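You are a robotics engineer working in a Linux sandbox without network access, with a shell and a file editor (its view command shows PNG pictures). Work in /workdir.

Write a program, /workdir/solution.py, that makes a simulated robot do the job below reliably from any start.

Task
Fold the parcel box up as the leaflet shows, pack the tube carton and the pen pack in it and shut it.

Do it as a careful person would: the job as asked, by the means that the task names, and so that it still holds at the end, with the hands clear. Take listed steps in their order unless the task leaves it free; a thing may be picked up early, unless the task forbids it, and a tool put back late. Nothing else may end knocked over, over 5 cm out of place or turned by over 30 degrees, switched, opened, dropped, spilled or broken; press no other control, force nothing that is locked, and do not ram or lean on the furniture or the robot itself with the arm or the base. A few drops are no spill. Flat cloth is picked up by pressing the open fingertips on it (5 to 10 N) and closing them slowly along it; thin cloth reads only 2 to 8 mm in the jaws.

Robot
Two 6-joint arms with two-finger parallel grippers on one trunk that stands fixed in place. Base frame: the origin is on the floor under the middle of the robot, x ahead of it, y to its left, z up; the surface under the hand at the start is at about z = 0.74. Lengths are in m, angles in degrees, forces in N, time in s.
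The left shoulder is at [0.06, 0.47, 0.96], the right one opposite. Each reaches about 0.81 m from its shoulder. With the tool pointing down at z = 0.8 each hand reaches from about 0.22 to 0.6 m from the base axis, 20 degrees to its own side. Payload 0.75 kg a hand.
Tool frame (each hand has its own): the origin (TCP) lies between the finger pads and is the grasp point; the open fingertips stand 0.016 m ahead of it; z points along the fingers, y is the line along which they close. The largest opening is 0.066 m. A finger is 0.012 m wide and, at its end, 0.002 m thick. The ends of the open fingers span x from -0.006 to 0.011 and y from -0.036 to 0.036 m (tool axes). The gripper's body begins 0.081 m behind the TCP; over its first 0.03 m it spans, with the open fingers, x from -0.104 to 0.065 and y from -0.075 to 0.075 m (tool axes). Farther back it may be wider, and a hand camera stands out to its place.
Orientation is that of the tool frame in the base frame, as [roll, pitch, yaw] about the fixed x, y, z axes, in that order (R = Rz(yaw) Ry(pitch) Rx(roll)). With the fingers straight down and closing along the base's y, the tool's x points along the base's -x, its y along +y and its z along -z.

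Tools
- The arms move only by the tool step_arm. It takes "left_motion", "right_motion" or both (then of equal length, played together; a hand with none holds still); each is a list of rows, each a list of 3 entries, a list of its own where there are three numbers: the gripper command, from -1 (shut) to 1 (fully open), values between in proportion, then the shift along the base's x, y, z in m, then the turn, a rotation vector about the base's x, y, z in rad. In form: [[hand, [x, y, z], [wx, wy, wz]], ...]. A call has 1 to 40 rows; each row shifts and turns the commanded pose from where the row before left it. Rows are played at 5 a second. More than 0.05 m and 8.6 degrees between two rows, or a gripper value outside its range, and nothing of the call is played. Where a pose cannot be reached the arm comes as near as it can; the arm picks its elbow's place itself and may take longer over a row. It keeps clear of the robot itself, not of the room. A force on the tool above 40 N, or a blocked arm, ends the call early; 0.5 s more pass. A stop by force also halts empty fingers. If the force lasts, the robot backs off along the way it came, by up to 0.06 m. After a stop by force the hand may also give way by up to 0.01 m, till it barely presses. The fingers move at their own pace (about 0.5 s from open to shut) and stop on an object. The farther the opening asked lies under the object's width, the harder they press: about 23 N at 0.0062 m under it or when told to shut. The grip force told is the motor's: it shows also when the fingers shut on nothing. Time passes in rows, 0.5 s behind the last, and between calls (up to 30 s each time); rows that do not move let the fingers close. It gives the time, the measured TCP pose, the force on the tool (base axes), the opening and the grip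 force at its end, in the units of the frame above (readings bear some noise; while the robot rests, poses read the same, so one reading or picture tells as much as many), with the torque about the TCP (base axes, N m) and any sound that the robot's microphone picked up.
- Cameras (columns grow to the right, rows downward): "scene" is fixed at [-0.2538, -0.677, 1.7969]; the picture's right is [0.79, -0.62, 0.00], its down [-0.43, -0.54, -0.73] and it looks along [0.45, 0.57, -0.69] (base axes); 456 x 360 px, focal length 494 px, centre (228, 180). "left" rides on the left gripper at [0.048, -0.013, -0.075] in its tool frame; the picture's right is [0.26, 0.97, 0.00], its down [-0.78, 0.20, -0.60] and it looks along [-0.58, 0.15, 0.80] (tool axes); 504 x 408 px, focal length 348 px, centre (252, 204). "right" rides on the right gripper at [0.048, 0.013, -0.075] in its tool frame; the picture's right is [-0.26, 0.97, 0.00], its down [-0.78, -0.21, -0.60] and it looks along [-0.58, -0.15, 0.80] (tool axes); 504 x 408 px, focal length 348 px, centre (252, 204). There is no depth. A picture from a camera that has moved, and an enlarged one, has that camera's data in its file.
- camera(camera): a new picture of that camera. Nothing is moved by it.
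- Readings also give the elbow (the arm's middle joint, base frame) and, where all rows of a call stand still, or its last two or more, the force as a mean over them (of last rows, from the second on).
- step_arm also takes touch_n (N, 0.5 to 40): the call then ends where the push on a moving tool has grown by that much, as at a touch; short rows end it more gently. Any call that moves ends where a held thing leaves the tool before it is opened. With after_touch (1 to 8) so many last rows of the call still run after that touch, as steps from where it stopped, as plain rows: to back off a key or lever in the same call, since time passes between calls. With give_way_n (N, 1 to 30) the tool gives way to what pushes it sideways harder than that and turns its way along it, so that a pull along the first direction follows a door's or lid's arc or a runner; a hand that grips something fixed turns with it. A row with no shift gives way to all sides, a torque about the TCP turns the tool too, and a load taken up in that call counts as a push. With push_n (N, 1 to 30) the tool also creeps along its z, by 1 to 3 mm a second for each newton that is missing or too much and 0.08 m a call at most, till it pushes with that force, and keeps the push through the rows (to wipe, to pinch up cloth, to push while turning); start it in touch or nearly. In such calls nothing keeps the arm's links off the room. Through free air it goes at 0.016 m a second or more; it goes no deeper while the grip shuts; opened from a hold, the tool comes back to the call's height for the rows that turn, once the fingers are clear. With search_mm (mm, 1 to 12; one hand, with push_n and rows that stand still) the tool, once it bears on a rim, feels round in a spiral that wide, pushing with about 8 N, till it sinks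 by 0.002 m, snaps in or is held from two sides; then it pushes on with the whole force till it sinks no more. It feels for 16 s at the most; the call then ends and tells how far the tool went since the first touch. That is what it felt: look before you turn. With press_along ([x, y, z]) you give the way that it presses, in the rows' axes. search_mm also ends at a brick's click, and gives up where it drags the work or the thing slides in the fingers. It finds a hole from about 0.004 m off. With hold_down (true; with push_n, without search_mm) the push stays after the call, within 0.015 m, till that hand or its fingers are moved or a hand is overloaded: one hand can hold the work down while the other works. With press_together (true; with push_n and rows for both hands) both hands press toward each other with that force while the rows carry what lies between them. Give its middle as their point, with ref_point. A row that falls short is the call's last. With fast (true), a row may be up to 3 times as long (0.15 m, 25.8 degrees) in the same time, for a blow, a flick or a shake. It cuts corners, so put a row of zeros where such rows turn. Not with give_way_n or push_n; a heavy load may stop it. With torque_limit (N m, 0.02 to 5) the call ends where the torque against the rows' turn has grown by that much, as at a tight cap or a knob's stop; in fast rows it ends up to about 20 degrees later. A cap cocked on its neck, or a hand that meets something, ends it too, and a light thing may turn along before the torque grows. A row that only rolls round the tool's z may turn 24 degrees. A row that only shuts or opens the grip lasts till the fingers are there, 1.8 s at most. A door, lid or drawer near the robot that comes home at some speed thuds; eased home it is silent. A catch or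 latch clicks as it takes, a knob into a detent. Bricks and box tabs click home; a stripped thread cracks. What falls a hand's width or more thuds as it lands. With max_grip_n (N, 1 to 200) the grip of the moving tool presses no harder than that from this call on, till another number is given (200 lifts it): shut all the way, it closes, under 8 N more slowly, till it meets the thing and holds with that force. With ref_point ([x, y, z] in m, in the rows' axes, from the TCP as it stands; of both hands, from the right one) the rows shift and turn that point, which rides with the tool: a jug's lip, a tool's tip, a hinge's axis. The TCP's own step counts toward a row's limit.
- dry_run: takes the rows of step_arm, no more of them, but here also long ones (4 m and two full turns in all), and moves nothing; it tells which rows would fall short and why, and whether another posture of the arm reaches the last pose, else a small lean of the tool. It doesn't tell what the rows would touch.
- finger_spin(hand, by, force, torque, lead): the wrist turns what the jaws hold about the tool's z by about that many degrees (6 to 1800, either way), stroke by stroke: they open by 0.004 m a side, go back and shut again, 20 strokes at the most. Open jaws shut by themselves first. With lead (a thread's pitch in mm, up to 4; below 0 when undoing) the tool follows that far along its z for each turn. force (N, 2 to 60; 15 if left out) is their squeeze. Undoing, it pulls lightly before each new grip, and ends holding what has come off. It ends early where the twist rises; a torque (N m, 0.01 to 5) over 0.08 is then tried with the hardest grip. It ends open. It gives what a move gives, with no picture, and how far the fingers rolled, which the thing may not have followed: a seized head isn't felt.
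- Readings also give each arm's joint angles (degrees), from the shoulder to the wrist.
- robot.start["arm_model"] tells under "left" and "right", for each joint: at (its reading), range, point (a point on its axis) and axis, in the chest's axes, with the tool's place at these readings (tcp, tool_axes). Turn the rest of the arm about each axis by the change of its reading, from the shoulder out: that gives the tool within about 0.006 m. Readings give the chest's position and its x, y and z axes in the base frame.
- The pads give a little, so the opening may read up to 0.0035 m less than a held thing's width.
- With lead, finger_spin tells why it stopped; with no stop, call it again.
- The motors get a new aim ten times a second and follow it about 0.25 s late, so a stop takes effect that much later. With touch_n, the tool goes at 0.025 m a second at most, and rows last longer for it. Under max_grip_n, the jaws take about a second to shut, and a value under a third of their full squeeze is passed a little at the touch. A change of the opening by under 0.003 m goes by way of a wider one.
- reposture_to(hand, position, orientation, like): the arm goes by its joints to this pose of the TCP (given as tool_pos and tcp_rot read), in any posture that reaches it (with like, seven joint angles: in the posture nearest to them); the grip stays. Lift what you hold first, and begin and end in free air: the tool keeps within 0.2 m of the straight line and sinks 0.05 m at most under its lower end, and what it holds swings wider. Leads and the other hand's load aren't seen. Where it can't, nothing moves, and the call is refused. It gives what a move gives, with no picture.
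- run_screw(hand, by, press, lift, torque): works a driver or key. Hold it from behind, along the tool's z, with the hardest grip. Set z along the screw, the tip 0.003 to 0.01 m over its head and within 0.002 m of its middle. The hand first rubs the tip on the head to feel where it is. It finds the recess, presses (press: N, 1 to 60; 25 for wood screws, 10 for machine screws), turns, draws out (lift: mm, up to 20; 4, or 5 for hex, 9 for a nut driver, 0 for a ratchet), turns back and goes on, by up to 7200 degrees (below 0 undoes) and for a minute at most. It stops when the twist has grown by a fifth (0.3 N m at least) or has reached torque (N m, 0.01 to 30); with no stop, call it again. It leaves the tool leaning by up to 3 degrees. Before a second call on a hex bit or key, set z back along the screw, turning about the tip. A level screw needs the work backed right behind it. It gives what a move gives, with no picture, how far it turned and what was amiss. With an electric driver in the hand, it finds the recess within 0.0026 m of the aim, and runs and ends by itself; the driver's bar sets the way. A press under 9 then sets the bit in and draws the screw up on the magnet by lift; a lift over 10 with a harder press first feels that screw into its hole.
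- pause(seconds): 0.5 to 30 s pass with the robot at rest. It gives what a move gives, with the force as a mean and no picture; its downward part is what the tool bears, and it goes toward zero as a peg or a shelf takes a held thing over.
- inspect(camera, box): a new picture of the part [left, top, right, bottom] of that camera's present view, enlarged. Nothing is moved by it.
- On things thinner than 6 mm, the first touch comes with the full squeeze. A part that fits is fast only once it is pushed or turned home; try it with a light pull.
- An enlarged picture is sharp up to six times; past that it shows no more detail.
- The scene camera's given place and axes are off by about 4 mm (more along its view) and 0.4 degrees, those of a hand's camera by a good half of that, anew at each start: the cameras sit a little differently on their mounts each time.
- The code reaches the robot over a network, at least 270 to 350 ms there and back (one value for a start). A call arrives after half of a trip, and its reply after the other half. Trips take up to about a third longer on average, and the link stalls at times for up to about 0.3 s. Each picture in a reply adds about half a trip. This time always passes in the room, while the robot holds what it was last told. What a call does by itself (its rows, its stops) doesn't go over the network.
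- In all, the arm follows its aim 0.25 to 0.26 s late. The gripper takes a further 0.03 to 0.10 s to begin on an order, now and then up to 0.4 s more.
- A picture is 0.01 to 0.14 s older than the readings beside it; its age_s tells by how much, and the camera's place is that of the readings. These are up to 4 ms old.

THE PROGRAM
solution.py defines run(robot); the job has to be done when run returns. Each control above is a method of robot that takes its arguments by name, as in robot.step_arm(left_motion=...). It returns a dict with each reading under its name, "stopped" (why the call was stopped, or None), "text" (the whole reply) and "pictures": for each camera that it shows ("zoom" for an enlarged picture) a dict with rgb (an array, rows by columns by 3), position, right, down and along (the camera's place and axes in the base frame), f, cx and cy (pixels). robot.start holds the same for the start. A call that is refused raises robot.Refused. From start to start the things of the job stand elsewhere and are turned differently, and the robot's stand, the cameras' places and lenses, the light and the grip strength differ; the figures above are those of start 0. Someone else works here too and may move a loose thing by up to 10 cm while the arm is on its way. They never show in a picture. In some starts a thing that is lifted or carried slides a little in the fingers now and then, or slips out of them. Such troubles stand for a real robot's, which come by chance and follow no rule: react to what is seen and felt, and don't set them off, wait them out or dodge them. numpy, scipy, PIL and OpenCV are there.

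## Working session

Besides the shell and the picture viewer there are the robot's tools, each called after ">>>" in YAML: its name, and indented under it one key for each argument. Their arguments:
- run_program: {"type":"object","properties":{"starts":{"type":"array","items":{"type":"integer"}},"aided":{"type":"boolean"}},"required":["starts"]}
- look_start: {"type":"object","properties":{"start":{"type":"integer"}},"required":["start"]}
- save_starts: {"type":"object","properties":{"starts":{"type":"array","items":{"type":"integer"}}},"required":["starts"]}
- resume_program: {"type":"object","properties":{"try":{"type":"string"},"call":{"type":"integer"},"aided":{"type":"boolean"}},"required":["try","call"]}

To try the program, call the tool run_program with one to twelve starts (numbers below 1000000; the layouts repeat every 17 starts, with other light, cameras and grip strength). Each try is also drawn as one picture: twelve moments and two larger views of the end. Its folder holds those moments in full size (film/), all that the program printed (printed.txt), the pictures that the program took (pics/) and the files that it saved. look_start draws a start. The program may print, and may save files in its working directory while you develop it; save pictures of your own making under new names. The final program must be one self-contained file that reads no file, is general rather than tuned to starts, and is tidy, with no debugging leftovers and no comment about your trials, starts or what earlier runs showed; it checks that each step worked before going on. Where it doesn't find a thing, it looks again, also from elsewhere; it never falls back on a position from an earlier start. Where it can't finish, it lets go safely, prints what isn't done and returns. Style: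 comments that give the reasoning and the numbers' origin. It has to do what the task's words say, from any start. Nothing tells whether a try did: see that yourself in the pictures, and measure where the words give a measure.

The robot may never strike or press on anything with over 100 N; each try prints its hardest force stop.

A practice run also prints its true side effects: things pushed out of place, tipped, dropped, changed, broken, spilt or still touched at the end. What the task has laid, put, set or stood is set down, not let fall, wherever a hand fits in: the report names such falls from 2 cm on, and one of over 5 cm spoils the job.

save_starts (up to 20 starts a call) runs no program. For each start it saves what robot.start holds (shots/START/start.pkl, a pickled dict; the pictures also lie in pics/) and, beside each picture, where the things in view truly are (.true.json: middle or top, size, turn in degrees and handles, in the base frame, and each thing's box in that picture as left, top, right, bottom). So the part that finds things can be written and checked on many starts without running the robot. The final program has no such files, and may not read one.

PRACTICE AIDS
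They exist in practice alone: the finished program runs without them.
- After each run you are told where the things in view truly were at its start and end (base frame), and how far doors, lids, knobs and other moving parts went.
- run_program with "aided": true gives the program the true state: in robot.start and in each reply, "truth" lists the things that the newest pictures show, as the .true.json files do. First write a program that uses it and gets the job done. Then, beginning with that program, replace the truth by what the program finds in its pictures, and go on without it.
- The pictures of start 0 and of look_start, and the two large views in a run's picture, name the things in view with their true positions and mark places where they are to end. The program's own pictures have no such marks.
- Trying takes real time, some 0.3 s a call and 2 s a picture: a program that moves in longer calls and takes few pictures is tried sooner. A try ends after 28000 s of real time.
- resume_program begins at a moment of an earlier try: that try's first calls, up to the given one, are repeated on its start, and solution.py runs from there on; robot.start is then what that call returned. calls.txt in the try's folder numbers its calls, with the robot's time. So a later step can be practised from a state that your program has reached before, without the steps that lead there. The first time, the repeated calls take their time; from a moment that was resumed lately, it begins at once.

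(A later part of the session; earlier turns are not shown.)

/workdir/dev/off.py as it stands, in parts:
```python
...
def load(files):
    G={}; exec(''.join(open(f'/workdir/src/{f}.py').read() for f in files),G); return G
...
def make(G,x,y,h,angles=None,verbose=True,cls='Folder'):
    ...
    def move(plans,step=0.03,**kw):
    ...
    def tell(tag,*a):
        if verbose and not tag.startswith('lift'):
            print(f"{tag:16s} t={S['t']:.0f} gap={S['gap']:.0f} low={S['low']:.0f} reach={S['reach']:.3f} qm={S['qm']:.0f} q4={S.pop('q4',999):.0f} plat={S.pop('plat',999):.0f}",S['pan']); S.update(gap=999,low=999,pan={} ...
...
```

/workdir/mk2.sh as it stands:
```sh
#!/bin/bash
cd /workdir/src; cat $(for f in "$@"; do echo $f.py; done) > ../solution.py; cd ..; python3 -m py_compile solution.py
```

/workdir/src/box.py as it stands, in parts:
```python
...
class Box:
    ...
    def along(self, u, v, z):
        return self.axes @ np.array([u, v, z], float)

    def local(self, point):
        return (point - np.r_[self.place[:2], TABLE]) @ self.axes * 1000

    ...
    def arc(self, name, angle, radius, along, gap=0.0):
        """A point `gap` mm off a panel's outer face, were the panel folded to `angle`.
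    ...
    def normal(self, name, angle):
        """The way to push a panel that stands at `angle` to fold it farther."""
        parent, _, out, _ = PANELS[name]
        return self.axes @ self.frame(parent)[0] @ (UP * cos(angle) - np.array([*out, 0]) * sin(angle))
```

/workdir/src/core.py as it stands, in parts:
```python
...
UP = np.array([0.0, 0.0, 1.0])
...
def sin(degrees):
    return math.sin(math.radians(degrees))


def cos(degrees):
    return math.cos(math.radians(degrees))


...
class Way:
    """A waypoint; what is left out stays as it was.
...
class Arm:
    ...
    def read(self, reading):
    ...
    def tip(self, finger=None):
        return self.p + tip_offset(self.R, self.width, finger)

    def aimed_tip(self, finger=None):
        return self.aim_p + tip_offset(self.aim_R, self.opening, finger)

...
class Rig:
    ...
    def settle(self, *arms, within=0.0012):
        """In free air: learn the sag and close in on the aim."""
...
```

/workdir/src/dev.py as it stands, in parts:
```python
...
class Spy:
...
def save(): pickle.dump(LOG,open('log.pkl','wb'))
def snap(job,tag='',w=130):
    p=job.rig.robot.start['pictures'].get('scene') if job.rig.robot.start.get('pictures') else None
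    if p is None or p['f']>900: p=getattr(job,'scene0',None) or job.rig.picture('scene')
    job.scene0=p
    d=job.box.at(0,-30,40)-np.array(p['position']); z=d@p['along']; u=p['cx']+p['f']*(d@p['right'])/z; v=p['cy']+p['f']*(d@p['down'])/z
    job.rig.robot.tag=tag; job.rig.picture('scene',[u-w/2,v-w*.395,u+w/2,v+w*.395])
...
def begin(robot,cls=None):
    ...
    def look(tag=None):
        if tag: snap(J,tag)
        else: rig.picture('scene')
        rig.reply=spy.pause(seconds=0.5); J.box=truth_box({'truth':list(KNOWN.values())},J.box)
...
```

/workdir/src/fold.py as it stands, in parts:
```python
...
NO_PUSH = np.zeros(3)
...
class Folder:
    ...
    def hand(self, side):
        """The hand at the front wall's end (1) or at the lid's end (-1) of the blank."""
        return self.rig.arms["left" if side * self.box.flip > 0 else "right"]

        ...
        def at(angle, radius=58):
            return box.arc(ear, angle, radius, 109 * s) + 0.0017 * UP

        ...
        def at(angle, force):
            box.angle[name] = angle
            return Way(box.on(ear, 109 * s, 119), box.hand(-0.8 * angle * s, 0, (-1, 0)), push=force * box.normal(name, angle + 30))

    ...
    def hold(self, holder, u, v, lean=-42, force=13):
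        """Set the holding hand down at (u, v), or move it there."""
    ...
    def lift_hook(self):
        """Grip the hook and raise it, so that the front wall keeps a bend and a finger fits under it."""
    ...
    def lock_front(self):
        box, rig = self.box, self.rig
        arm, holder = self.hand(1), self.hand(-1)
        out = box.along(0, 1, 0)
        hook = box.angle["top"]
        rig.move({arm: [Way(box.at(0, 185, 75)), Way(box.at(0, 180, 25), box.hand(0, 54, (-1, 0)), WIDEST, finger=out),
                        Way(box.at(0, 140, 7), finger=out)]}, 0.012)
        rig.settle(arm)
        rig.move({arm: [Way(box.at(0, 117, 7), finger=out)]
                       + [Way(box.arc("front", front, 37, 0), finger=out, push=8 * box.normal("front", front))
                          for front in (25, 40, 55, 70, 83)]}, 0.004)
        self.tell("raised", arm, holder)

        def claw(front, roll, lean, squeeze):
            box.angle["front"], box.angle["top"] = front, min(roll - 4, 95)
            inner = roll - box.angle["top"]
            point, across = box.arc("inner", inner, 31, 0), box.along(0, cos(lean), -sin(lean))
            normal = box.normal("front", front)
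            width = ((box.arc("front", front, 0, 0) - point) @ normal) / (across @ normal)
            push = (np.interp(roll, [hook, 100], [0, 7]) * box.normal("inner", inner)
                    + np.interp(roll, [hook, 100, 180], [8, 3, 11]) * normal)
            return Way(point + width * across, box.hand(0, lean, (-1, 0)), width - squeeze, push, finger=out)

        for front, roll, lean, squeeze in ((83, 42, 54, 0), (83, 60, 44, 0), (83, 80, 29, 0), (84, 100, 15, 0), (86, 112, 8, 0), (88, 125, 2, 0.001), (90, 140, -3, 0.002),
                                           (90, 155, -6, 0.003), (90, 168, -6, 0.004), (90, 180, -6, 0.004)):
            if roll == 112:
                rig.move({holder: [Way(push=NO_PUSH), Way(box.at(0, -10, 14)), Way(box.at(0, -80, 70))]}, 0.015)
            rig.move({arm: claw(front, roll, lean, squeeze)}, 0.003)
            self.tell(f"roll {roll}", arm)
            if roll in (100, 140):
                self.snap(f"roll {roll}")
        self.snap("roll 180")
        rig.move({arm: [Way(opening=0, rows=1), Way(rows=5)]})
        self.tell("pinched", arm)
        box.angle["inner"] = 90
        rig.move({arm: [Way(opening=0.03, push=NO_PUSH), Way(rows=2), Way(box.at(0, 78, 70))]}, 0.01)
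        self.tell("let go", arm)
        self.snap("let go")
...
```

View /workdir/m.png

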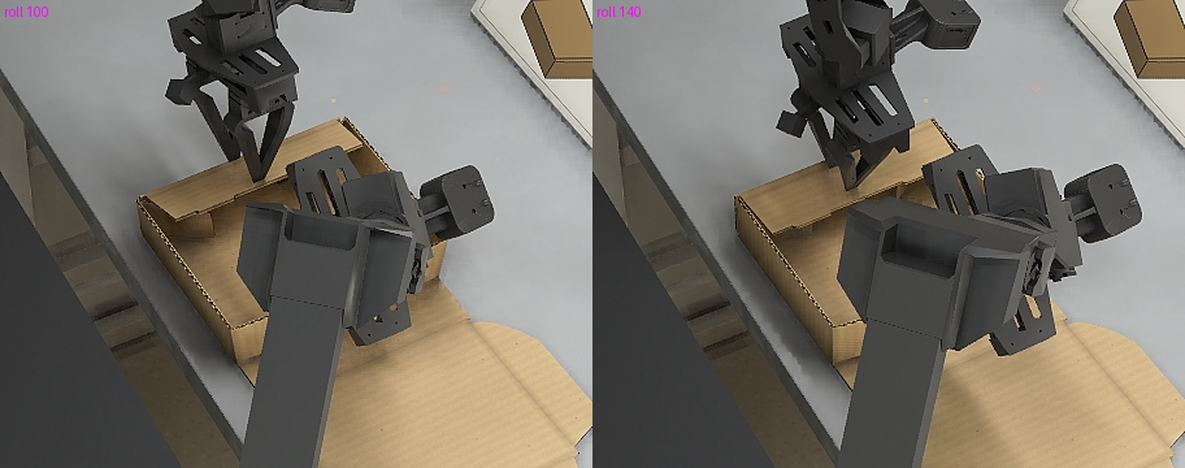

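```bash
cd /workdir
python3 - <<'E'
s=open('src/fold.py').read()
s=s.replace("""push=8 * box.normal("front", front))
                          for front in (25, 40, 55, 70, 83)]}""","""push=5 * box.normal("front", front))
                          for front in (25, 40, 55, 68, 78)]}""")
s=s.replace("np.interp(roll, [hook, 100, 180], [8, 3, 11])","np.interp(roll, [hook, 100, 180], [4, 1, 8])")
old=s[s.index("        for front, roll, lean, squeeze in ((83, 42"):s.index("            rig.move({arm: claw(front")]
new='''        for front, roll, lean, squeeze in ((78, 42, 54, 0), (78, 60, 48, 0), (78, 80, 34, 0), (80, 100, 18, 0), (87, 97, 14, 0), (88, 112, 8, 0), (89, 125, 2, 0.001), (90, 140, -3, 0.002),
                                           (90, 155, -6, 0.003), (90, 168, -6, 0.004), (90, 180, -6, 0.004)):
            if roll == 125:
                rig.move({holder: [Way(push=NO_PUSH), Way(box.at(0, -10, 14)), Way(box.at(0, -80, 70))]}, 0.015)
'''
s=s.replace(old,new)
open('src/fold.py','w').write(s)
E
cat > src/x1.py <<'E'
def run(robot):
    J=begin(robot); rig=J.rig; arms=list(rig.arms.values())
    try:
        J.look(); J.box.angle.update({'front':16,'top':54})
        J.hold(J.hand(-1),0,-15); J.lock_front()
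    finally: save()
E
./mk2.sh core box fold dev x1
```

```text
(no output)
```

>>> resume_program:
  try: "049_start1"
  call: 180
  aided: true

```text
start 1: the program crashed; ended at 569 s after 25 calls; force stops 1, the hardest at 43 N; side effects: post box roll is still touched; post box inner is still touched; picture: runs/050_start1/film.png
truly, at the start (base frame, m): parcel box middle [0.424, 0.027, 0.741], turned 172.0 degrees; tube carton middle [0.349, 0.321, 0.749], turned -64.0 degrees; parcel box inside top [0.424, 0.025, 0.743], turned 172.0 degrees; pen pack middle [0.441, -0.358, 0.749], turned 44.0 degrees; parcel box right front ear middle [0.326, 0.148, 0.741], turned to -0.0 degrees (shut 90.0, open 0.0); parcel box inner wall middle [0.445, 0.181, 0.741], turned to 0.0 degrees (shut 90.0, open 0.0); parcel box wall top middle [0.442, 0.156, 0.741], turned to -0.0 degrees (shut 90.0, open 0.0); parcel box front wall middle [0.438, 0.13, 0.741], turned to -0.0 degrees (shut 90.0, open 0.0); parcel box right lid wing middle [0.294, -0.164, 0.741], turned to 0.0 degrees (shut 90.0, open 0.0); parcel box lid middle [0.398, -0.175, 0.741], turned to 0.0 degrees (shut 90.0, open 0.0); parcel box back wall middle [0.411, -0.077, 0.741], turned to -0.0 degrees (shut 90.0, open 0.0); parcel box left front ear middle [0.552, 0.117, 0.741], turned to -0.0 degrees (shut 90.0, open 0.0); parcel box lid flap middle [0.385, -0.269, 0.741], turned to 0.0 degrees (shut 90.0, open 0.0); parcel box left lid wing middle [0.501, -0.191, 0.741], turned to 0.0 degrees (shut 90.0, open 0.0); parcel box left side middle [0.538, 0.012, 0.741], turned to 0.0 degrees (shut 90.0, open 0.0); parcel box left back ear middle [0.524, -0.091, 0.741], turned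 to 0.0 degrees (shut 90.0, open 0.0)
truly, at the end (base frame, m): parcel box middle [0.38, 0.035, 0.741], turned -178.0 degrees; tube carton middle [0.401, 0.518, 0.749], turned 1.0 degrees; parcel box inside top [0.38, 0.034, 0.743], turned -178.0 degrees; pen pack middle [0.441, -0.358, 0.749], turned 44.0 degrees; parcel box wall top middle [0.377, 0.117, 0.786], turned to 96.0 degrees (shut 90.0, open 0.0); parcel box inner wall middle [0.378, 0.092, 0.785], turned to 3.6 degrees (shut 90.0, open 0.0); parcel box front wall middle [0.377, 0.119, 0.764], turned to 84.7 degrees (shut 90.0, open 0.0); parcel box right front ear middle [0.315, 0.112, 0.764], turned to 89.3 degrees (shut 90.0, open 0.0); parcel box left front ear middle [0.44, 0.113, 0.764], turned to 93.7 degrees (shut 90.0, open 0.0); parcel box back wall middle [0.382, -0.069, 0.742], turned to 0.0 degrees (shut 90.0, open 0.0); parcel box right back ear middle [0.316, -0.048, 0.764], turned to 82.4 degrees (shut 90.0, open 0.0); parcel box right side middle [0.288, 0.033, 0.764], turned to 90.3 degrees (shut 90.0, open 0.0); parcel box left side middle [0.471, 0.038, 0.764], turned to 90.2 degrees (shut 90.0, open 0.0); parcel box lid middle [0.385, -0.168, 0.742], turned to -0.0 degrees (shut 90.0, open 0.0); parcel box right lid wing middle [0.281, -0.174, 0.742], turned to 0.1 degrees (shut 90.0, open 0.0); parcel box left lid wing middle [0.489, -0.168, 0.742], turned to 0.2 degrees (shut 90.0, open 0.0)
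truly, parts that move: parcel box right front ear turns from 90 (shut) to 0 (open) degrees: -0 at the start, -12.3 to 142.6 on the way, 89.3 at the end; parcel box inner wall turns from 90 (shut) to 0 (open) degrees: 0 at the start, -0.9 to 12.5 on the way, 3.6 at the end; parcel box wall top turns from 90 (shut) to 0 (open) degrees: -0 at the start, -0 to 104.2 on the way, 96 at the end; parcel box front wall turns from 90 (shut) to 0 (open) degrees: -0 at the start, -0.1 to 84.7 on the way, 84.7 at the end; parcel box right lid wing turns from 90 (shut) to 0 (open) degrees: 0 at the start, 0 to 0.1 on the way, 0.1 at the end; parcel box lid turns from 90 (shut) to 0 (open) degrees: 0 at the start, -0.2 to 1.1 on the way, -0 at the end; parcel box back wall turns from 90 (shut) to 0 (open) degrees: -0 at the start, -0.4 to 1.1 on the way, 0 at the end; parcel box left front ear turns from 90 (shut) to 0 (open) degrees: -0 at the start, -9.7 to 143.2 on the way, 93.7 at the end
11 raised FW=78 WT=54 FS=83 FFE=87 FBE=81 NS=85 NFE=88 NBE=82 @0.375,0.043,-268 l [-1.4 70.4 64.3] F[-0.8  4.1 -4.3] w66.1 r [  1.6 -14.8   5.3] F[-1.8 -4.1 19.9] w0.0
12 roll 42 FW=75 WT=53 FS=83 FFE=87 FBE=81 NS=85 NFE=87 NBE=82 @0.375,0.043,-268 l [-3.9 78.5 69.4] F[ 2.  -1.1 -1.7] w33.7
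13 roll 60 FW=81 WT=72 FS=83 FFE=91 FBE=81 NS=85 NFE=88 NBE=82 @0.375,0.043,-268 l [-3.8 67.1 69.1] F[-2.9  3.6  6.4] w39.8
14 roll 80 FW=83 WT=79 FS=84 FFE=95 FBE=81 NS=86 NFE=89 NBE=82 @0.375,0.043,-268 l [-3.5 62.2 64.1] F[-3.5  2.5 12.3] w39.6
15 roll 100 FW=82 WT=98 FS=90 FFE=93 FBE=81 NS=90 NFE=89 NBE=82 @0.375,0.043,-268 l [-2.6 60.2 56. ] F[-5.2  4.5 24.8] w39.7
18 roll 97 FW=82 WT=98 FS=90 FFE=nan FBE=81 NS=90 NFE=89 NBE=82 @0.375,0.043,-268 l [-2.3 59.2 54.2] F[-7.   7.2 27.9] w40.3
19 roll 112 FW=83 WT=98 FS=90 FFE=nan FBE=81 NS=90 NFE=92 NBE=82 @0.375,0.043,-268 l [-2.  59.2 52.1] F[-10.6  10.6  33.9] w37.7
21 roll 125 FW=84 WT=98 FS=90 FFE=nan FBE=81 NS=90 NFE=93 NBE=82 @0.377,0.040,-268 l [-1.9 61.1 50.5] F[-7.4  5.6 31.2] w33.7
22 roll 140 FW=84 WT=98 FS=90 FFE=nan FBE=81 NS=90 NFE=93 NBE=82 @0.378,0.038,-268 l [-1.4 63.6 49.3] F[-7.9  6.3 32.8] w26.9
24 roll 155 FW=84 WT=97 IW=2 FS=90 FFE=nan FBE=nan NS=90 NFE=92 NBE=82 @0.379,0.037,-268 l [-1.8 66.8 48.8] F[-7.5  5.6 33.1] w20.4
Traceback (most recent call last):
  File "solution.py", line 841, in run
    J.hold(J.hand(-1),0,-15); J.lock_front()
                              ~~~~~~~~~~~~^^
  File "solution.py", line 732, in lock_front
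    rig.move({arm: claw(front, roll, lean, squeeze)}, 0.003)
    ~~~~~~~~^^^^^^^^^^^^^^^^^^^^^^^^^^^^^^^^^^^^^^^^^^^^^^^^
  File "solution.py", line 283, in move
    raise Trouble(why)
<run_path>.Trouble: stopped in row 2 (left hand): the force on the tool passed its limit at 43 N (the readings are from after the stop); the commanded pose is now the measured one
```

```bash
cd /workdir
python3 - <<'E'
s=open('src/fold.py').read()
old=s[s.index("        rig.move({arm: [Way(box.at(0, 185, 75)), Way(box.at(0, 180, 25)"):s.index("            rig.move({arm: claw(front")]
new='''        rig.move({arm: [Way(box.at(0, 185, 75)), Way(box.at(0, 175, 60), box.hand(0, 55, (-1, 0)), 0.05, finger=-out),
                        Way(box.arc("top", hook, 36, 0, 14), finger=-out)]}, 0.01)
        rig.settle(arm)

        def hooked(front, roll):
            """Where the inner fingertip meets the inner wall, and the way that it pushes."""
            box.angle["front"], box.angle["top"] = front, min(roll - 5, 95)
            inner = roll - box.angle["top"]
            return box.arc("inner", inner, 31, 0), box.normal("inner", inner)

        ways = []
        for front, roll, force in ((20, 58, 0), (32, 78, 4), (45, 100, 7)):
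            point, normal = hooked(front, roll)
            ways.append(Way(point, finger=-out, push=force * normal))
        rig.move({arm: ways}, 0.004)
        self.tell("hooked", arm, holder)

        def claw(front, roll, lean, squeeze):
            (point, down), across = hooked(front, roll), box.along(0, cos(lean), -sin(lean))
            normal = box.normal("front", front)
            width = ((box.arc("front", front, 0, 0) - point) @ normal) / (across @ normal)
            push = np.interp(roll, [hook, 100], [0, 6]) * down + np.interp(roll, [hook, 100, 180], [4, 1, 8]) * normal
            return Way(point + width * across, box.hand(0, lean, (-1, 0)), width - squeeze, push, finger=out)

        for front, roll, lean, squeeze in ((47, 100, 56, 0), (56, 88, 56, 0), (66, 76, 56, 0), (78, 70, 51, 0), (79, 85, 37, 0), (80, 100, 22, 0), (87, 98, 17, 0), (88, 112, 8, 0), (89, 125, 2, 0.001), (90, 140, -3, 0.002),
                                           (90, 155, -6, 0.003), (90, 168, -6, 0.004), (90, 180, -6, 0.004)):
            if roll == 125:
                rig.move({holder: [Way(push=NO_PUSH), Way(box.at(0, -10, 14)), Way(box.at(0, -80, 70))]}, 0.015)
'''
s=s.replace(old,new)
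s=s.replace("""            self.tell(f"roll {roll}", arm)
            if roll in (100, 140):""","""            self.tell(f"{front}/{roll} O{box.local(arm.tip(out))[1:]}", arm)
            if roll == 140:""")
open('src/fold.py','w').write(s)
E
cat > dev/t.py <<'E'
import sys;sys.path.insert(0,'dev')
from off import *
np.set_printoptions(precision=0,suppress=True)
G=load(['core','box','fold'])
J=make(G,.375,.042,92,{'near side':86,'far side':85,'near front ear':85,'far front ear':85,'near back ear':85,'far back ear':85,'top':54})
J.hold(J.hand(-1),0,-15); J.lift_hook(); J.lock_front()
E
python3 dev/t.py | cut -c1-120; ./mk2.sh core box fold dev x1
```

```text
gripped          t=20 gap=56 low=24 reach=0.479 qm=20 q4=30 plat=122 {'L inner': (3, 24)}
let go           t=23 gap=58 low=24 reach=0.447 qm=38 q4=39 plat=129 {'L inner': (0, 0)}
hooked           t=32 gap=106 low=14 reach=0.396 qm=33 q4=35 plat=119 {'L inner': (0, 0)}
47/100 O[104.  24.] t=34 gap=105 low=24 reach=0.348 qm=34 q4=47 plat=122 {'L inner': (0, 0), 'L front': (0, 0), 'L top':
56/88 O[101.  28.] t=35 gap=102 low=24 reach=0.349 qm=34 q4=47 plat=123 {'L front': (0, 0), 'L inner': (0, 0), 'L top': 
66/76 O[96. 31.] t=36 gap=98 low=24 reach=0.352 qm=35 q4=47 plat=123 {'L front': (0, 0), 'L inner': (0, 0)}
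78/70 O[89. 31.] t=38 gap=87 low=24 reach=0.360 qm=35 q4=41 plat=124 {'L front': (0, 0), 'L inner': (0, 0)}
79/85 O[89. 32.] t=39 gap=78 low=24 reach=0.383 qm=38 q4=31 plat=125 {'L front': (0, 0), 'L inner': (0, 0)}
80/100 O[88. 33.] t=41 gap=59 low=24 reach=0.416 qm=38 q4=30 plat=127 {'L front': (0, 0), 'L inner': (0, 0), 'L top': (4
87/98 O[84. 33.] t=42 gap=44 low=24 reach=0.432 qm=37 q4=35 plat=129 {'L front': (0, 0), 'L inner': (0, 0), 'L top': (5,
88/112 O[84. 32.] t=43 gap=23 low=24 reach=0.457 qm=33 q4=42 plat=129 {'L front': (0, 0), 'L top': (3, 12), 'L inner': (
89/125 O[83. 29.] t=47 gap=16 low=24 reach=0.482 qm=20 q4=30 plat=129 {'L front': (0, 0), 'L top': (2, 16), 'L inner': (
90/140 O[83. 25.] t=49 gap=75 low=86 reach=0.485 qm=28 q4=55 plat=128 {'L front': (0, 0), 'L top': (2, 20), 'L inner': (
90/155 O[83. 21.] t=50 gap=72 low=80 reach=0.491 qm=26 q4=59 plat=128 {'L front': (0, 0), 'L top': (1, 24), 'L inner': (
90/168 O[83. 18.] t=51 gap=73 low=77 reach=0.489 qm=27 q4=59 plat=127 {'L front': (0, 0), 'L top': (0, 28), 'L inner': (
90/180 O[83. 16.] t=52 gap=77 low=76 reach=0.485 qm=27 q4=59 plat=127 {'L front': (0, 0), 'L top': (1, 32), 'L inner': (
pinched          t=54 gap=77 low=77 reach=0.485 qm=27 q4=59 plat=127 {'L front': (0, 0), 'L top': (0, 32), 'L inner': (0
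let go           t=57 gap=74 low=75 reach=0.491 qm=27 q4=59 plat=127 {}
```

>>> resume_program:
  try: "049_start1"
  call: 180
  aided: true

```text
start 1: the program ran to its end; ended at 579 s after 31 calls; force stops 0; side effects: none; picture: runs/051_start1/film.png
truly, at the start (base frame, m): parcel box middle [0.424, 0.027, 0.741], turned 172.0 degrees; tube carton middle [0.349, 0.321, 0.749], turned -64.0 degrees; parcel box inside top [0.424, 0.025, 0.743], turned 172.0 degrees; pen pack middle [0.441, -0.358, 0.749], turned 44.0 degrees; parcel box right front ear middle [0.326, 0.148, 0.741], turned to -0.0 degrees (shut 90.0, open 0.0); parcel box inner wall middle [0.445, 0.181, 0.741], turned to 0.0 degrees (shut 90.0, open 0.0); parcel box wall top middle [0.442, 0.156, 0.741], turned to -0.0 degrees (shut 90.0, open 0.0); parcel box front wall middle [0.438, 0.13, 0.741], turned to -0.0 degrees (shut 90.0, open 0.0); parcel box right lid wing middle [0.294, -0.164, 0.741], turned to 0.0 degrees (shut 90.0, open 0.0); parcel box lid middle [0.398, -0.175, 0.741], turned to 0.0 degrees (shut 90.0, open 0.0); parcel box back wall middle [0.411, -0.077, 0.741], turned to -0.0 degrees (shut 90.0, open 0.0); parcel box left front ear middle [0.552, 0.117, 0.741], turned to -0.0 degrees (shut 90.0, open 0.0); parcel box lid flap middle [0.385, -0.269, 0.741], turned to 0.0 degrees (shut 90.0, open 0.0); parcel box left lid wing middle [0.501, -0.191, 0.741], turned to 0.0 degrees (shut 90.0, open 0.0); parcel box left side middle [0.538, 0.012, 0.741], turned to 0.0 degrees (shut 90.0, open 0.0); parcel box left back ear middle [0.524, -0.091, 0.741], turned to 0.0 degrees (shut 90.0, open 0.0)
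truly, at the end (base frame, m): parcel box middle [0.373, 0.049, 0.742], turned -180.0 degrees; tube carton middle [0.401, 0.518, 0.749], turned 1.0 degrees; parcel box inside top [0.373, 0.047, 0.743], turned -180.0 degrees; pen pack middle [0.441, -0.358, 0.749], turned 44.0 degrees; parcel box inner wall middle [0.372, 0.134, 0.787], turned to 59.7 degrees (shut 90.0, open 0.0); parcel box wall top middle [0.372, 0.157, 0.781], turned to 57.7 degrees (shut 90.0, open 0.0); parcel box front wall middle [0.372, 0.144, 0.76], turned to 52.6 degrees (shut 90.0, open 0.0); parcel box back wall middle [0.374, -0.055, 0.742], turned to -0.0 degrees (shut 90.0, open 0.0); parcel box right front ear middle [0.31, 0.128, 0.764], turned to 87.8 degrees (shut 90.0, open 0.0); parcel box left front ear middle [0.436, 0.13, 0.765], turned to 85.2 degrees (shut 90.0, open 0.0); parcel box right back ear middle [0.307, -0.033, 0.764], turned to 81.8 degrees (shut 90.0, open 0.0); parcel box right side middle [0.282, 0.048, 0.764], turned to 90.6 degrees (shut 90.0, open 0.0); parcel box left side middle [0.465, 0.05, 0.764], turned to 87.2 degrees (shut 90.0, open 0.0); parcel box lid middle [0.374, -0.154, 0.741], turned to 0.0 degrees (shut 90.0, open 0.0); parcel box left lid wing middle [0.478, -0.157, 0.742], turned to 0.2 degrees (shut 90.0, open 0.0); parcel box right lid wing middle [0.27, -0.158, 0.742], turned to 0.1 degrees (shut 90.0, open 0.0)
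truly, parts that move: parcel box right front ear turns from 90 (shut) to 0 (open) degrees: -0 at the start, -0 to 95.7 on the way, 87.8 at the end; parcel box inner wall turns from 90 (shut) to 0 (open) degrees: 0 at the start, 0 to 110.4 on the way, 59.7 at the end; parcel box wall top turns from 90 (shut) to 0 (open) degrees: -0 at the start, -0 to 107.9 on the way, 57.7 at the end; parcel box front wall turns from 90 (shut) to 0 (open) degrees: -0 at the start, -0 to 90.5 on the way, 52.6 at the end; parcel box right lid wing turns from 90 (shut) to 0 (open) degrees: 0 at the start, 0 to 0.1 on the way, 0.1 at the end; parcel box lid turns from 90 (shut) to 0 (open) degrees: 0 at the start, -0.1 to 2.6 on the way, 0 at the end; parcel box back wall turns from 90 (shut) to 0 (open) degrees: -0 at the start, -0 to 2.6 on the way, -0 at the end; parcel box left front ear turns from 90 (shut) to 0 (open) degrees: -0 at the start, -0 to 100 on the way, 85.2 at the end
11 hooked FW=35 WT=107 IW=7 FS=85 FFE=85 FBE=81 NS=86 NFE=83 NBE=82 @0.375,0.043,-268 l [ -2.5 100.8  31.1] F[-1.   3.8  3.8] w47.8 r [  1.6 -14.8   5.3] F[-1.1 -3.9 19.8] w0.0
12 47/100 O[106.5  17.3] FW=36 WT=108 IW=7 FS=85 FFE=88 FBE=81 NS=86 NFE=85 NBE=82 @0.375,0.043,-268 l [-4.3 93.4 35. ] F[-0.5  2.7  1.6] w42.9
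13 56/88 O[105.   19.9] FW=38 WT=105 IW=7 FS=85 FFE=85 FBE=81 NS=86 NFE=82 NBE=82 @0.375,0.043,-268 l [-4.6 91.6 37.7] F[ 0.7  3.  -3.9] w43.5
14 66/76 O[100.3  23.8] FW=50 WT=96 IW=6 FS=85 FFE=83 FBE=81 NS=86 NFE=84 NBE=82 @0.375,0.043,-268 l [-4.5 86.9 41.7] F[-0.9  6.2 -3. ] w43.7
15 78/70 O[92.4 26.2] FW=68 WT=86 IW=4 FS=84 FFE=86 FBE=81 NS=85 NFE=86 NBE=82 @0.375,0.043,-268 l [-3.2 76.7 44. ] F[-1.8  6.3 -2.2] w46.1
16 79/85 O[89.3 29.1] FW=78 WT=87 IW=5 FS=85 FFE=98 FBE=81 NS=86 NFE=94 NBE=82 @0.375,0.043,-268 l [-3.1 70.3 42.7] F[-0.3  1.7  1.3] w45.2
17 80/100 O[91.6 30.3] FW=80 WT=94 IW=12 FS=91 FFE=98 FBE=81 NS=90 NFE=93 NBE=82 @0.375,0.043,-268 l [-2.4 71.  38.2] F[-3.4  4.8 10.5] w42.3
18 87/98 O[88.3 30.6] FW=82 WT=92 IW=18 FS=92 FFE=100 FBE=81 NS=91 NFE=96 NBE=82 @0.375,0.043,-268 l [-1.  67.1 36.7] F[-3.   5.4 11.1] w42.3
19 88/112 O[86.6 31.7] FW=84 WT=72 IW=48 FS=92 FFE=100 FBE=81 NS=91 NFE=89 NBE=82 @0.375,0.043,-268 l [-0.6 66.6 34.3] F[-4.8  7.5 18.9] w38.4
21 89/125 O[88.  20.4] FW=88 WT=94 IW=49 FS=91 FFE=90 FBE=81 NS=91 NFE=90 NBE=82 @0.374,0.046,-268 l [-1.9 68.4 20.6] F[-2.1  2.1  3.1] w31.1
22 90/140 O[89.1 18.7] FW=88 WT=97 IW=52 FS=90 FFE=90 FBE=81 NS=91 NFE=90 NBE=82 @0.373,0.046,-268 l [-0.4 69.7 17.6] F[-3.3  2.6  3.3] w30.7
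25 90/155 O[84.5 18.9] FW=89 WT=94 IW=64 FS=90 FFE=90 FBE=nan NS=91 NFE=nan NBE=82 @0.374,0.042,-269 l [-1.6 73.4 17.7] F[-1.4  2.4  5. ] w22.2
26 90/168 O[82.1 18. ] FW=90 WT=69 IW=104 FS=88 FFE=90 FBE=nan NS=91 NFE=nan NBE=82 @0.374,0.040,-269 l [-1.4 77.5 17.3] F[ 0.9 -0.2  6.3] w13.2
27 90/180 O[81.1 17.4] FW=90 WT=70 IW=110 FS=88 FFE=90 FBE=nan NS=91 NFE=nan NBE=82 @0.374,0.039,-269 l [-1.7 79.7 17. ] F[ 2.9 -3.6  1.7] w8.8
29 pinched FW=90 WT=70 IW=110 FS=88 FFE=90 FBE=nan NS=91 NFE=nan NBE=82 @0.373,0.040,-269 l [-0.9 79.  17. ] F[ 3.2 -2.3  0.8] w8.8
30 let go FW=84 WT=65 IW=66 BW=3 LID=3 FS=88 FFE=89 FBE=nan NS=91 NFE=nan NBE=82 @0.373,0.053,-270 l [-1.9 69.5 62.9] F[-0.6 -0.6 -2.8] w30.3
```

```bash
cd /workdir
cat > src/x1.py <<'E'
def run(robot):
    J=begin(robot); rig=J.rig; arm=rig.arms['left']
    try:
        arm.opening=0; arm.command=(0,arm.sent_p,arm.sent_R)
        J.look(); box=J.box; J.tell('start',arm)
        p=arm.aimed_tip()
        for d,f in((2,6),(4,14),(7,20)):
            rig.move({arm:[Way(p-d/1000*UP,push=-f*UP),Way(rows=2)]},0.002); J.tell(f'down {d}',arm)
        J.snap('down')
        rig.move({arm: [Way(opening=0.02, push=NO_PUSH), Way(rows=2)]}); J.tell('open',arm)
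        rig.move({arm: [Way(opening=0.03), Way(box.at(0, 78, 70))]}, 0.01); J.look('let go'); J.tell('let go',arm)
    finally: save()
E
./mk2.sh core box fold dev x1; sed -n '206,211p' runs/051_start1/calls.txt
```

```text
206 571.4 s step_arm
207 572.9 s step_arm
208 573.2 s inspect
209 575.4 s step_arm
210 578.1 s step_arm
211 578.6 s inspect
```

>>> resume_program:
  try: "051_start1"
  call: 209
  aided: true

```text
start 1: the program crashed; ended at 585 s after 8 calls; force stops 1, the hardest at 40 N; side effects: post box front is still touched; post box inner is still touched; picture: runs/052_start1/film.png
truly, at the start (base frame, m): parcel box middle [0.424, 0.027, 0.741], turned 172.0 degrees; tube carton middle [0.349, 0.321, 0.749], turned -64.0 degrees; parcel box inside top [0.424, 0.025, 0.743], turned 172.0 degrees; pen pack middle [0.441, -0.358, 0.749], turned 44.0 degrees; parcel box right front ear middle [0.326, 0.148, 0.741], turned to -0.0 degrees (shut 90.0, open 0.0); parcel box inner wall middle [0.445, 0.181, 0.741], turned to 0.0 degrees (shut 90.0, open 0.0); parcel box wall top middle [0.442, 0.156, 0.741], turned to -0.0 degrees (shut 90.0, open 0.0); parcel box front wall middle [0.438, 0.13, 0.741], turned to -0.0 degrees (shut 90.0, open 0.0); parcel box right lid wing middle [0.294, -0.164, 0.741], turned to 0.0 degrees (shut 90.0, open 0.0); parcel box lid middle [0.398, -0.175, 0.741], turned to 0.0 degrees (shut 90.0, open 0.0); parcel box back wall middle [0.411, -0.077, 0.741], turned to -0.0 degrees (shut 90.0, open 0.0); parcel box left front ear middle [0.552, 0.117, 0.741], turned to -0.0 degrees (shut 90.0, open 0.0); parcel box lid flap middle [0.385, -0.269, 0.741], turned to 0.0 degrees (shut 90.0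, open 0.0); parcel box left lid wing middle [0.501, -0.191, 0.741], turned to 0.0 degrees (shut 90.0, open 0.0); parcel box left side middle [0.538, 0.012, 0.741], turned to 0.0 degrees (shut 90.0, open 0.0); parcel box left back ear middle [0.524, -0.091, 0.741], turned to 0.0 degrees (shut 90.0, open 0.0)
truly, at the end (base frame, m): parcel box middle [0.372, 0.045, 0.742], turned -179.0 degrees; tube carton middle [0.401, 0.518, 0.749], turned 1.0 degrees; parcel box inside top [0.372, 0.043, 0.743], turned -179.0 degrees; pen pack middle [0.441, -0.358, 0.749], turned 44.0 degrees; parcel box inner wall middle [0.371, 0.12, 0.765], turned to 97.7 degrees (shut 90.0, open 0.0); parcel box front wall middle [0.37, 0.126, 0.764], turned to 89.7 degrees (shut 90.0, open 0.0); parcel box wall top middle [0.37, 0.123, 0.787], turned to 83.2 degrees (shut 90.0, open 0.0); parcel box left front ear middle [0.434, 0.124, 0.765], turned to 89.6 degrees (shut 90.0, open 0.0); parcel box back wall middle [0.374, -0.059, 0.741], turned to 0.1 degrees (shut 90.0, open 0.0); parcel box right back ear middle [0.308, -0.038, 0.763], turned to 81.7 degrees (shut 90.0, open 0.0); parcel box right side middle [0.281, 0.043, 0.764], turned to 91.1 degrees (shut 90.0, open 0.0); parcel box left side middle [0.464, 0.046, 0.764], turned to 88.9 degrees (shut 90.0, open 0.0); parcel box lid middle [0.376, -0.158, 0.741], turned to 0.0 degrees (shut 90.0, open 0.0); parcel box left lid wing middle [0.48, -0.159, 0.742], turned to 0.2 degrees (shut 90.0, open 0.0); parcel box right lid wing middle [0.272, -0.163, 0.742], turned to 0.4 degrees (shut 90.0, open 0.0); parcel box lid flap middle [0.378, -0.253, 0.742], turned to 0.1 degrees (shut 90.0, open 0.0)
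truly, parts that move: parcel box right front ear turns from 90 (shut) to 0 (open) degrees: -0 at the start, -0 to 95.7 on the way, 89.8 at the end; parcel box inner wall turns from 90 (shut) to 0 (open) degrees: 0 at the start, 0 to 110.4 on the way, 97.7 at the end; parcel box wall top turns from 90 (shut) to 0 (open) degrees: -0 at the start, -0 to 107.9 on the way, 83.2 at the end; parcel box front wall turns from 90 (shut) to 0 (open) degrees: -0 at the start, -0 to 90.5 on the way, 89.7 at the end; parcel box right lid wing turns from 90 (shut) to 0 (open) degrees: 0 at the start, 0 to 0.4 on the way, 0.4 at the end; parcel box lid turns from 90 (shut) to 0 (open) degrees: 0 at the start, -0.1 to 0 on the way, 0 at the end; parcel box back wall turns from 90 (shut) to 0 (open) degrees: -0 at the start, -0 to 0.1 on the way, 0.1 at the end; parcel box left front ear turns from 90 (shut) to 0 (open) degrees: -0 at the start, -0 to 100 on the way, 89.6 at the end
2 start FW=90 WT=70 IW=110 FS=88 FFE=90 NS=91 NBE=82 @0.373,0.040,-269 l [-0.8 79.  17.2] F[ 2.6 -2.3  0.5] w9.0
3 down 2 FW=90 WT=71 IW=110 FS=88 FFE=90 NS=91 NBE=82 @0.373,0.040,-269 l [-1.2 79.4 17. ] F[ 1.5 -3.  11.1] w8.9
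4 down 4 FW=90 WT=78 IW=103 FS=89 FFE=90 NS=91 NBE=82 @0.373,0.040,-269 l [-1.2 79.3 16.1] F[-0.9 -0.9 24.9] w8.5
SOUND 5 .0001], [-0.0005, -0.0001, 1.0]] heard: click, click
5 down 7 FW=90 WT=80 IW=101 FS=89 FFE=90 NS=91 NBE=82 @0.373,0.040,-269 l [-1.1 79.1 15.8] F[-4.5  3.5 37.8] w8.5
Traceback (most recent call last):
  File "solution.py", line 852, in run
    rig.move({arm: [Way(opening=0.02, push=NO_PUSH), Way(rows=2)]}); J.tell('open',arm)
    ~~~~~~~~^^^^^^^^^^^^^^^^^^^^^^^^^^^^^^^^^^^^^^^^^^^^^^^^^^^^^^^
  File "solution.py", line 283, in move
    raise Trouble(why)
<run_path>.Trouble: stopped in row 3 (left hand): the force on the tool passed its limit at 40 N (the readings are from after the stop); the commanded pose is now the measured one
```

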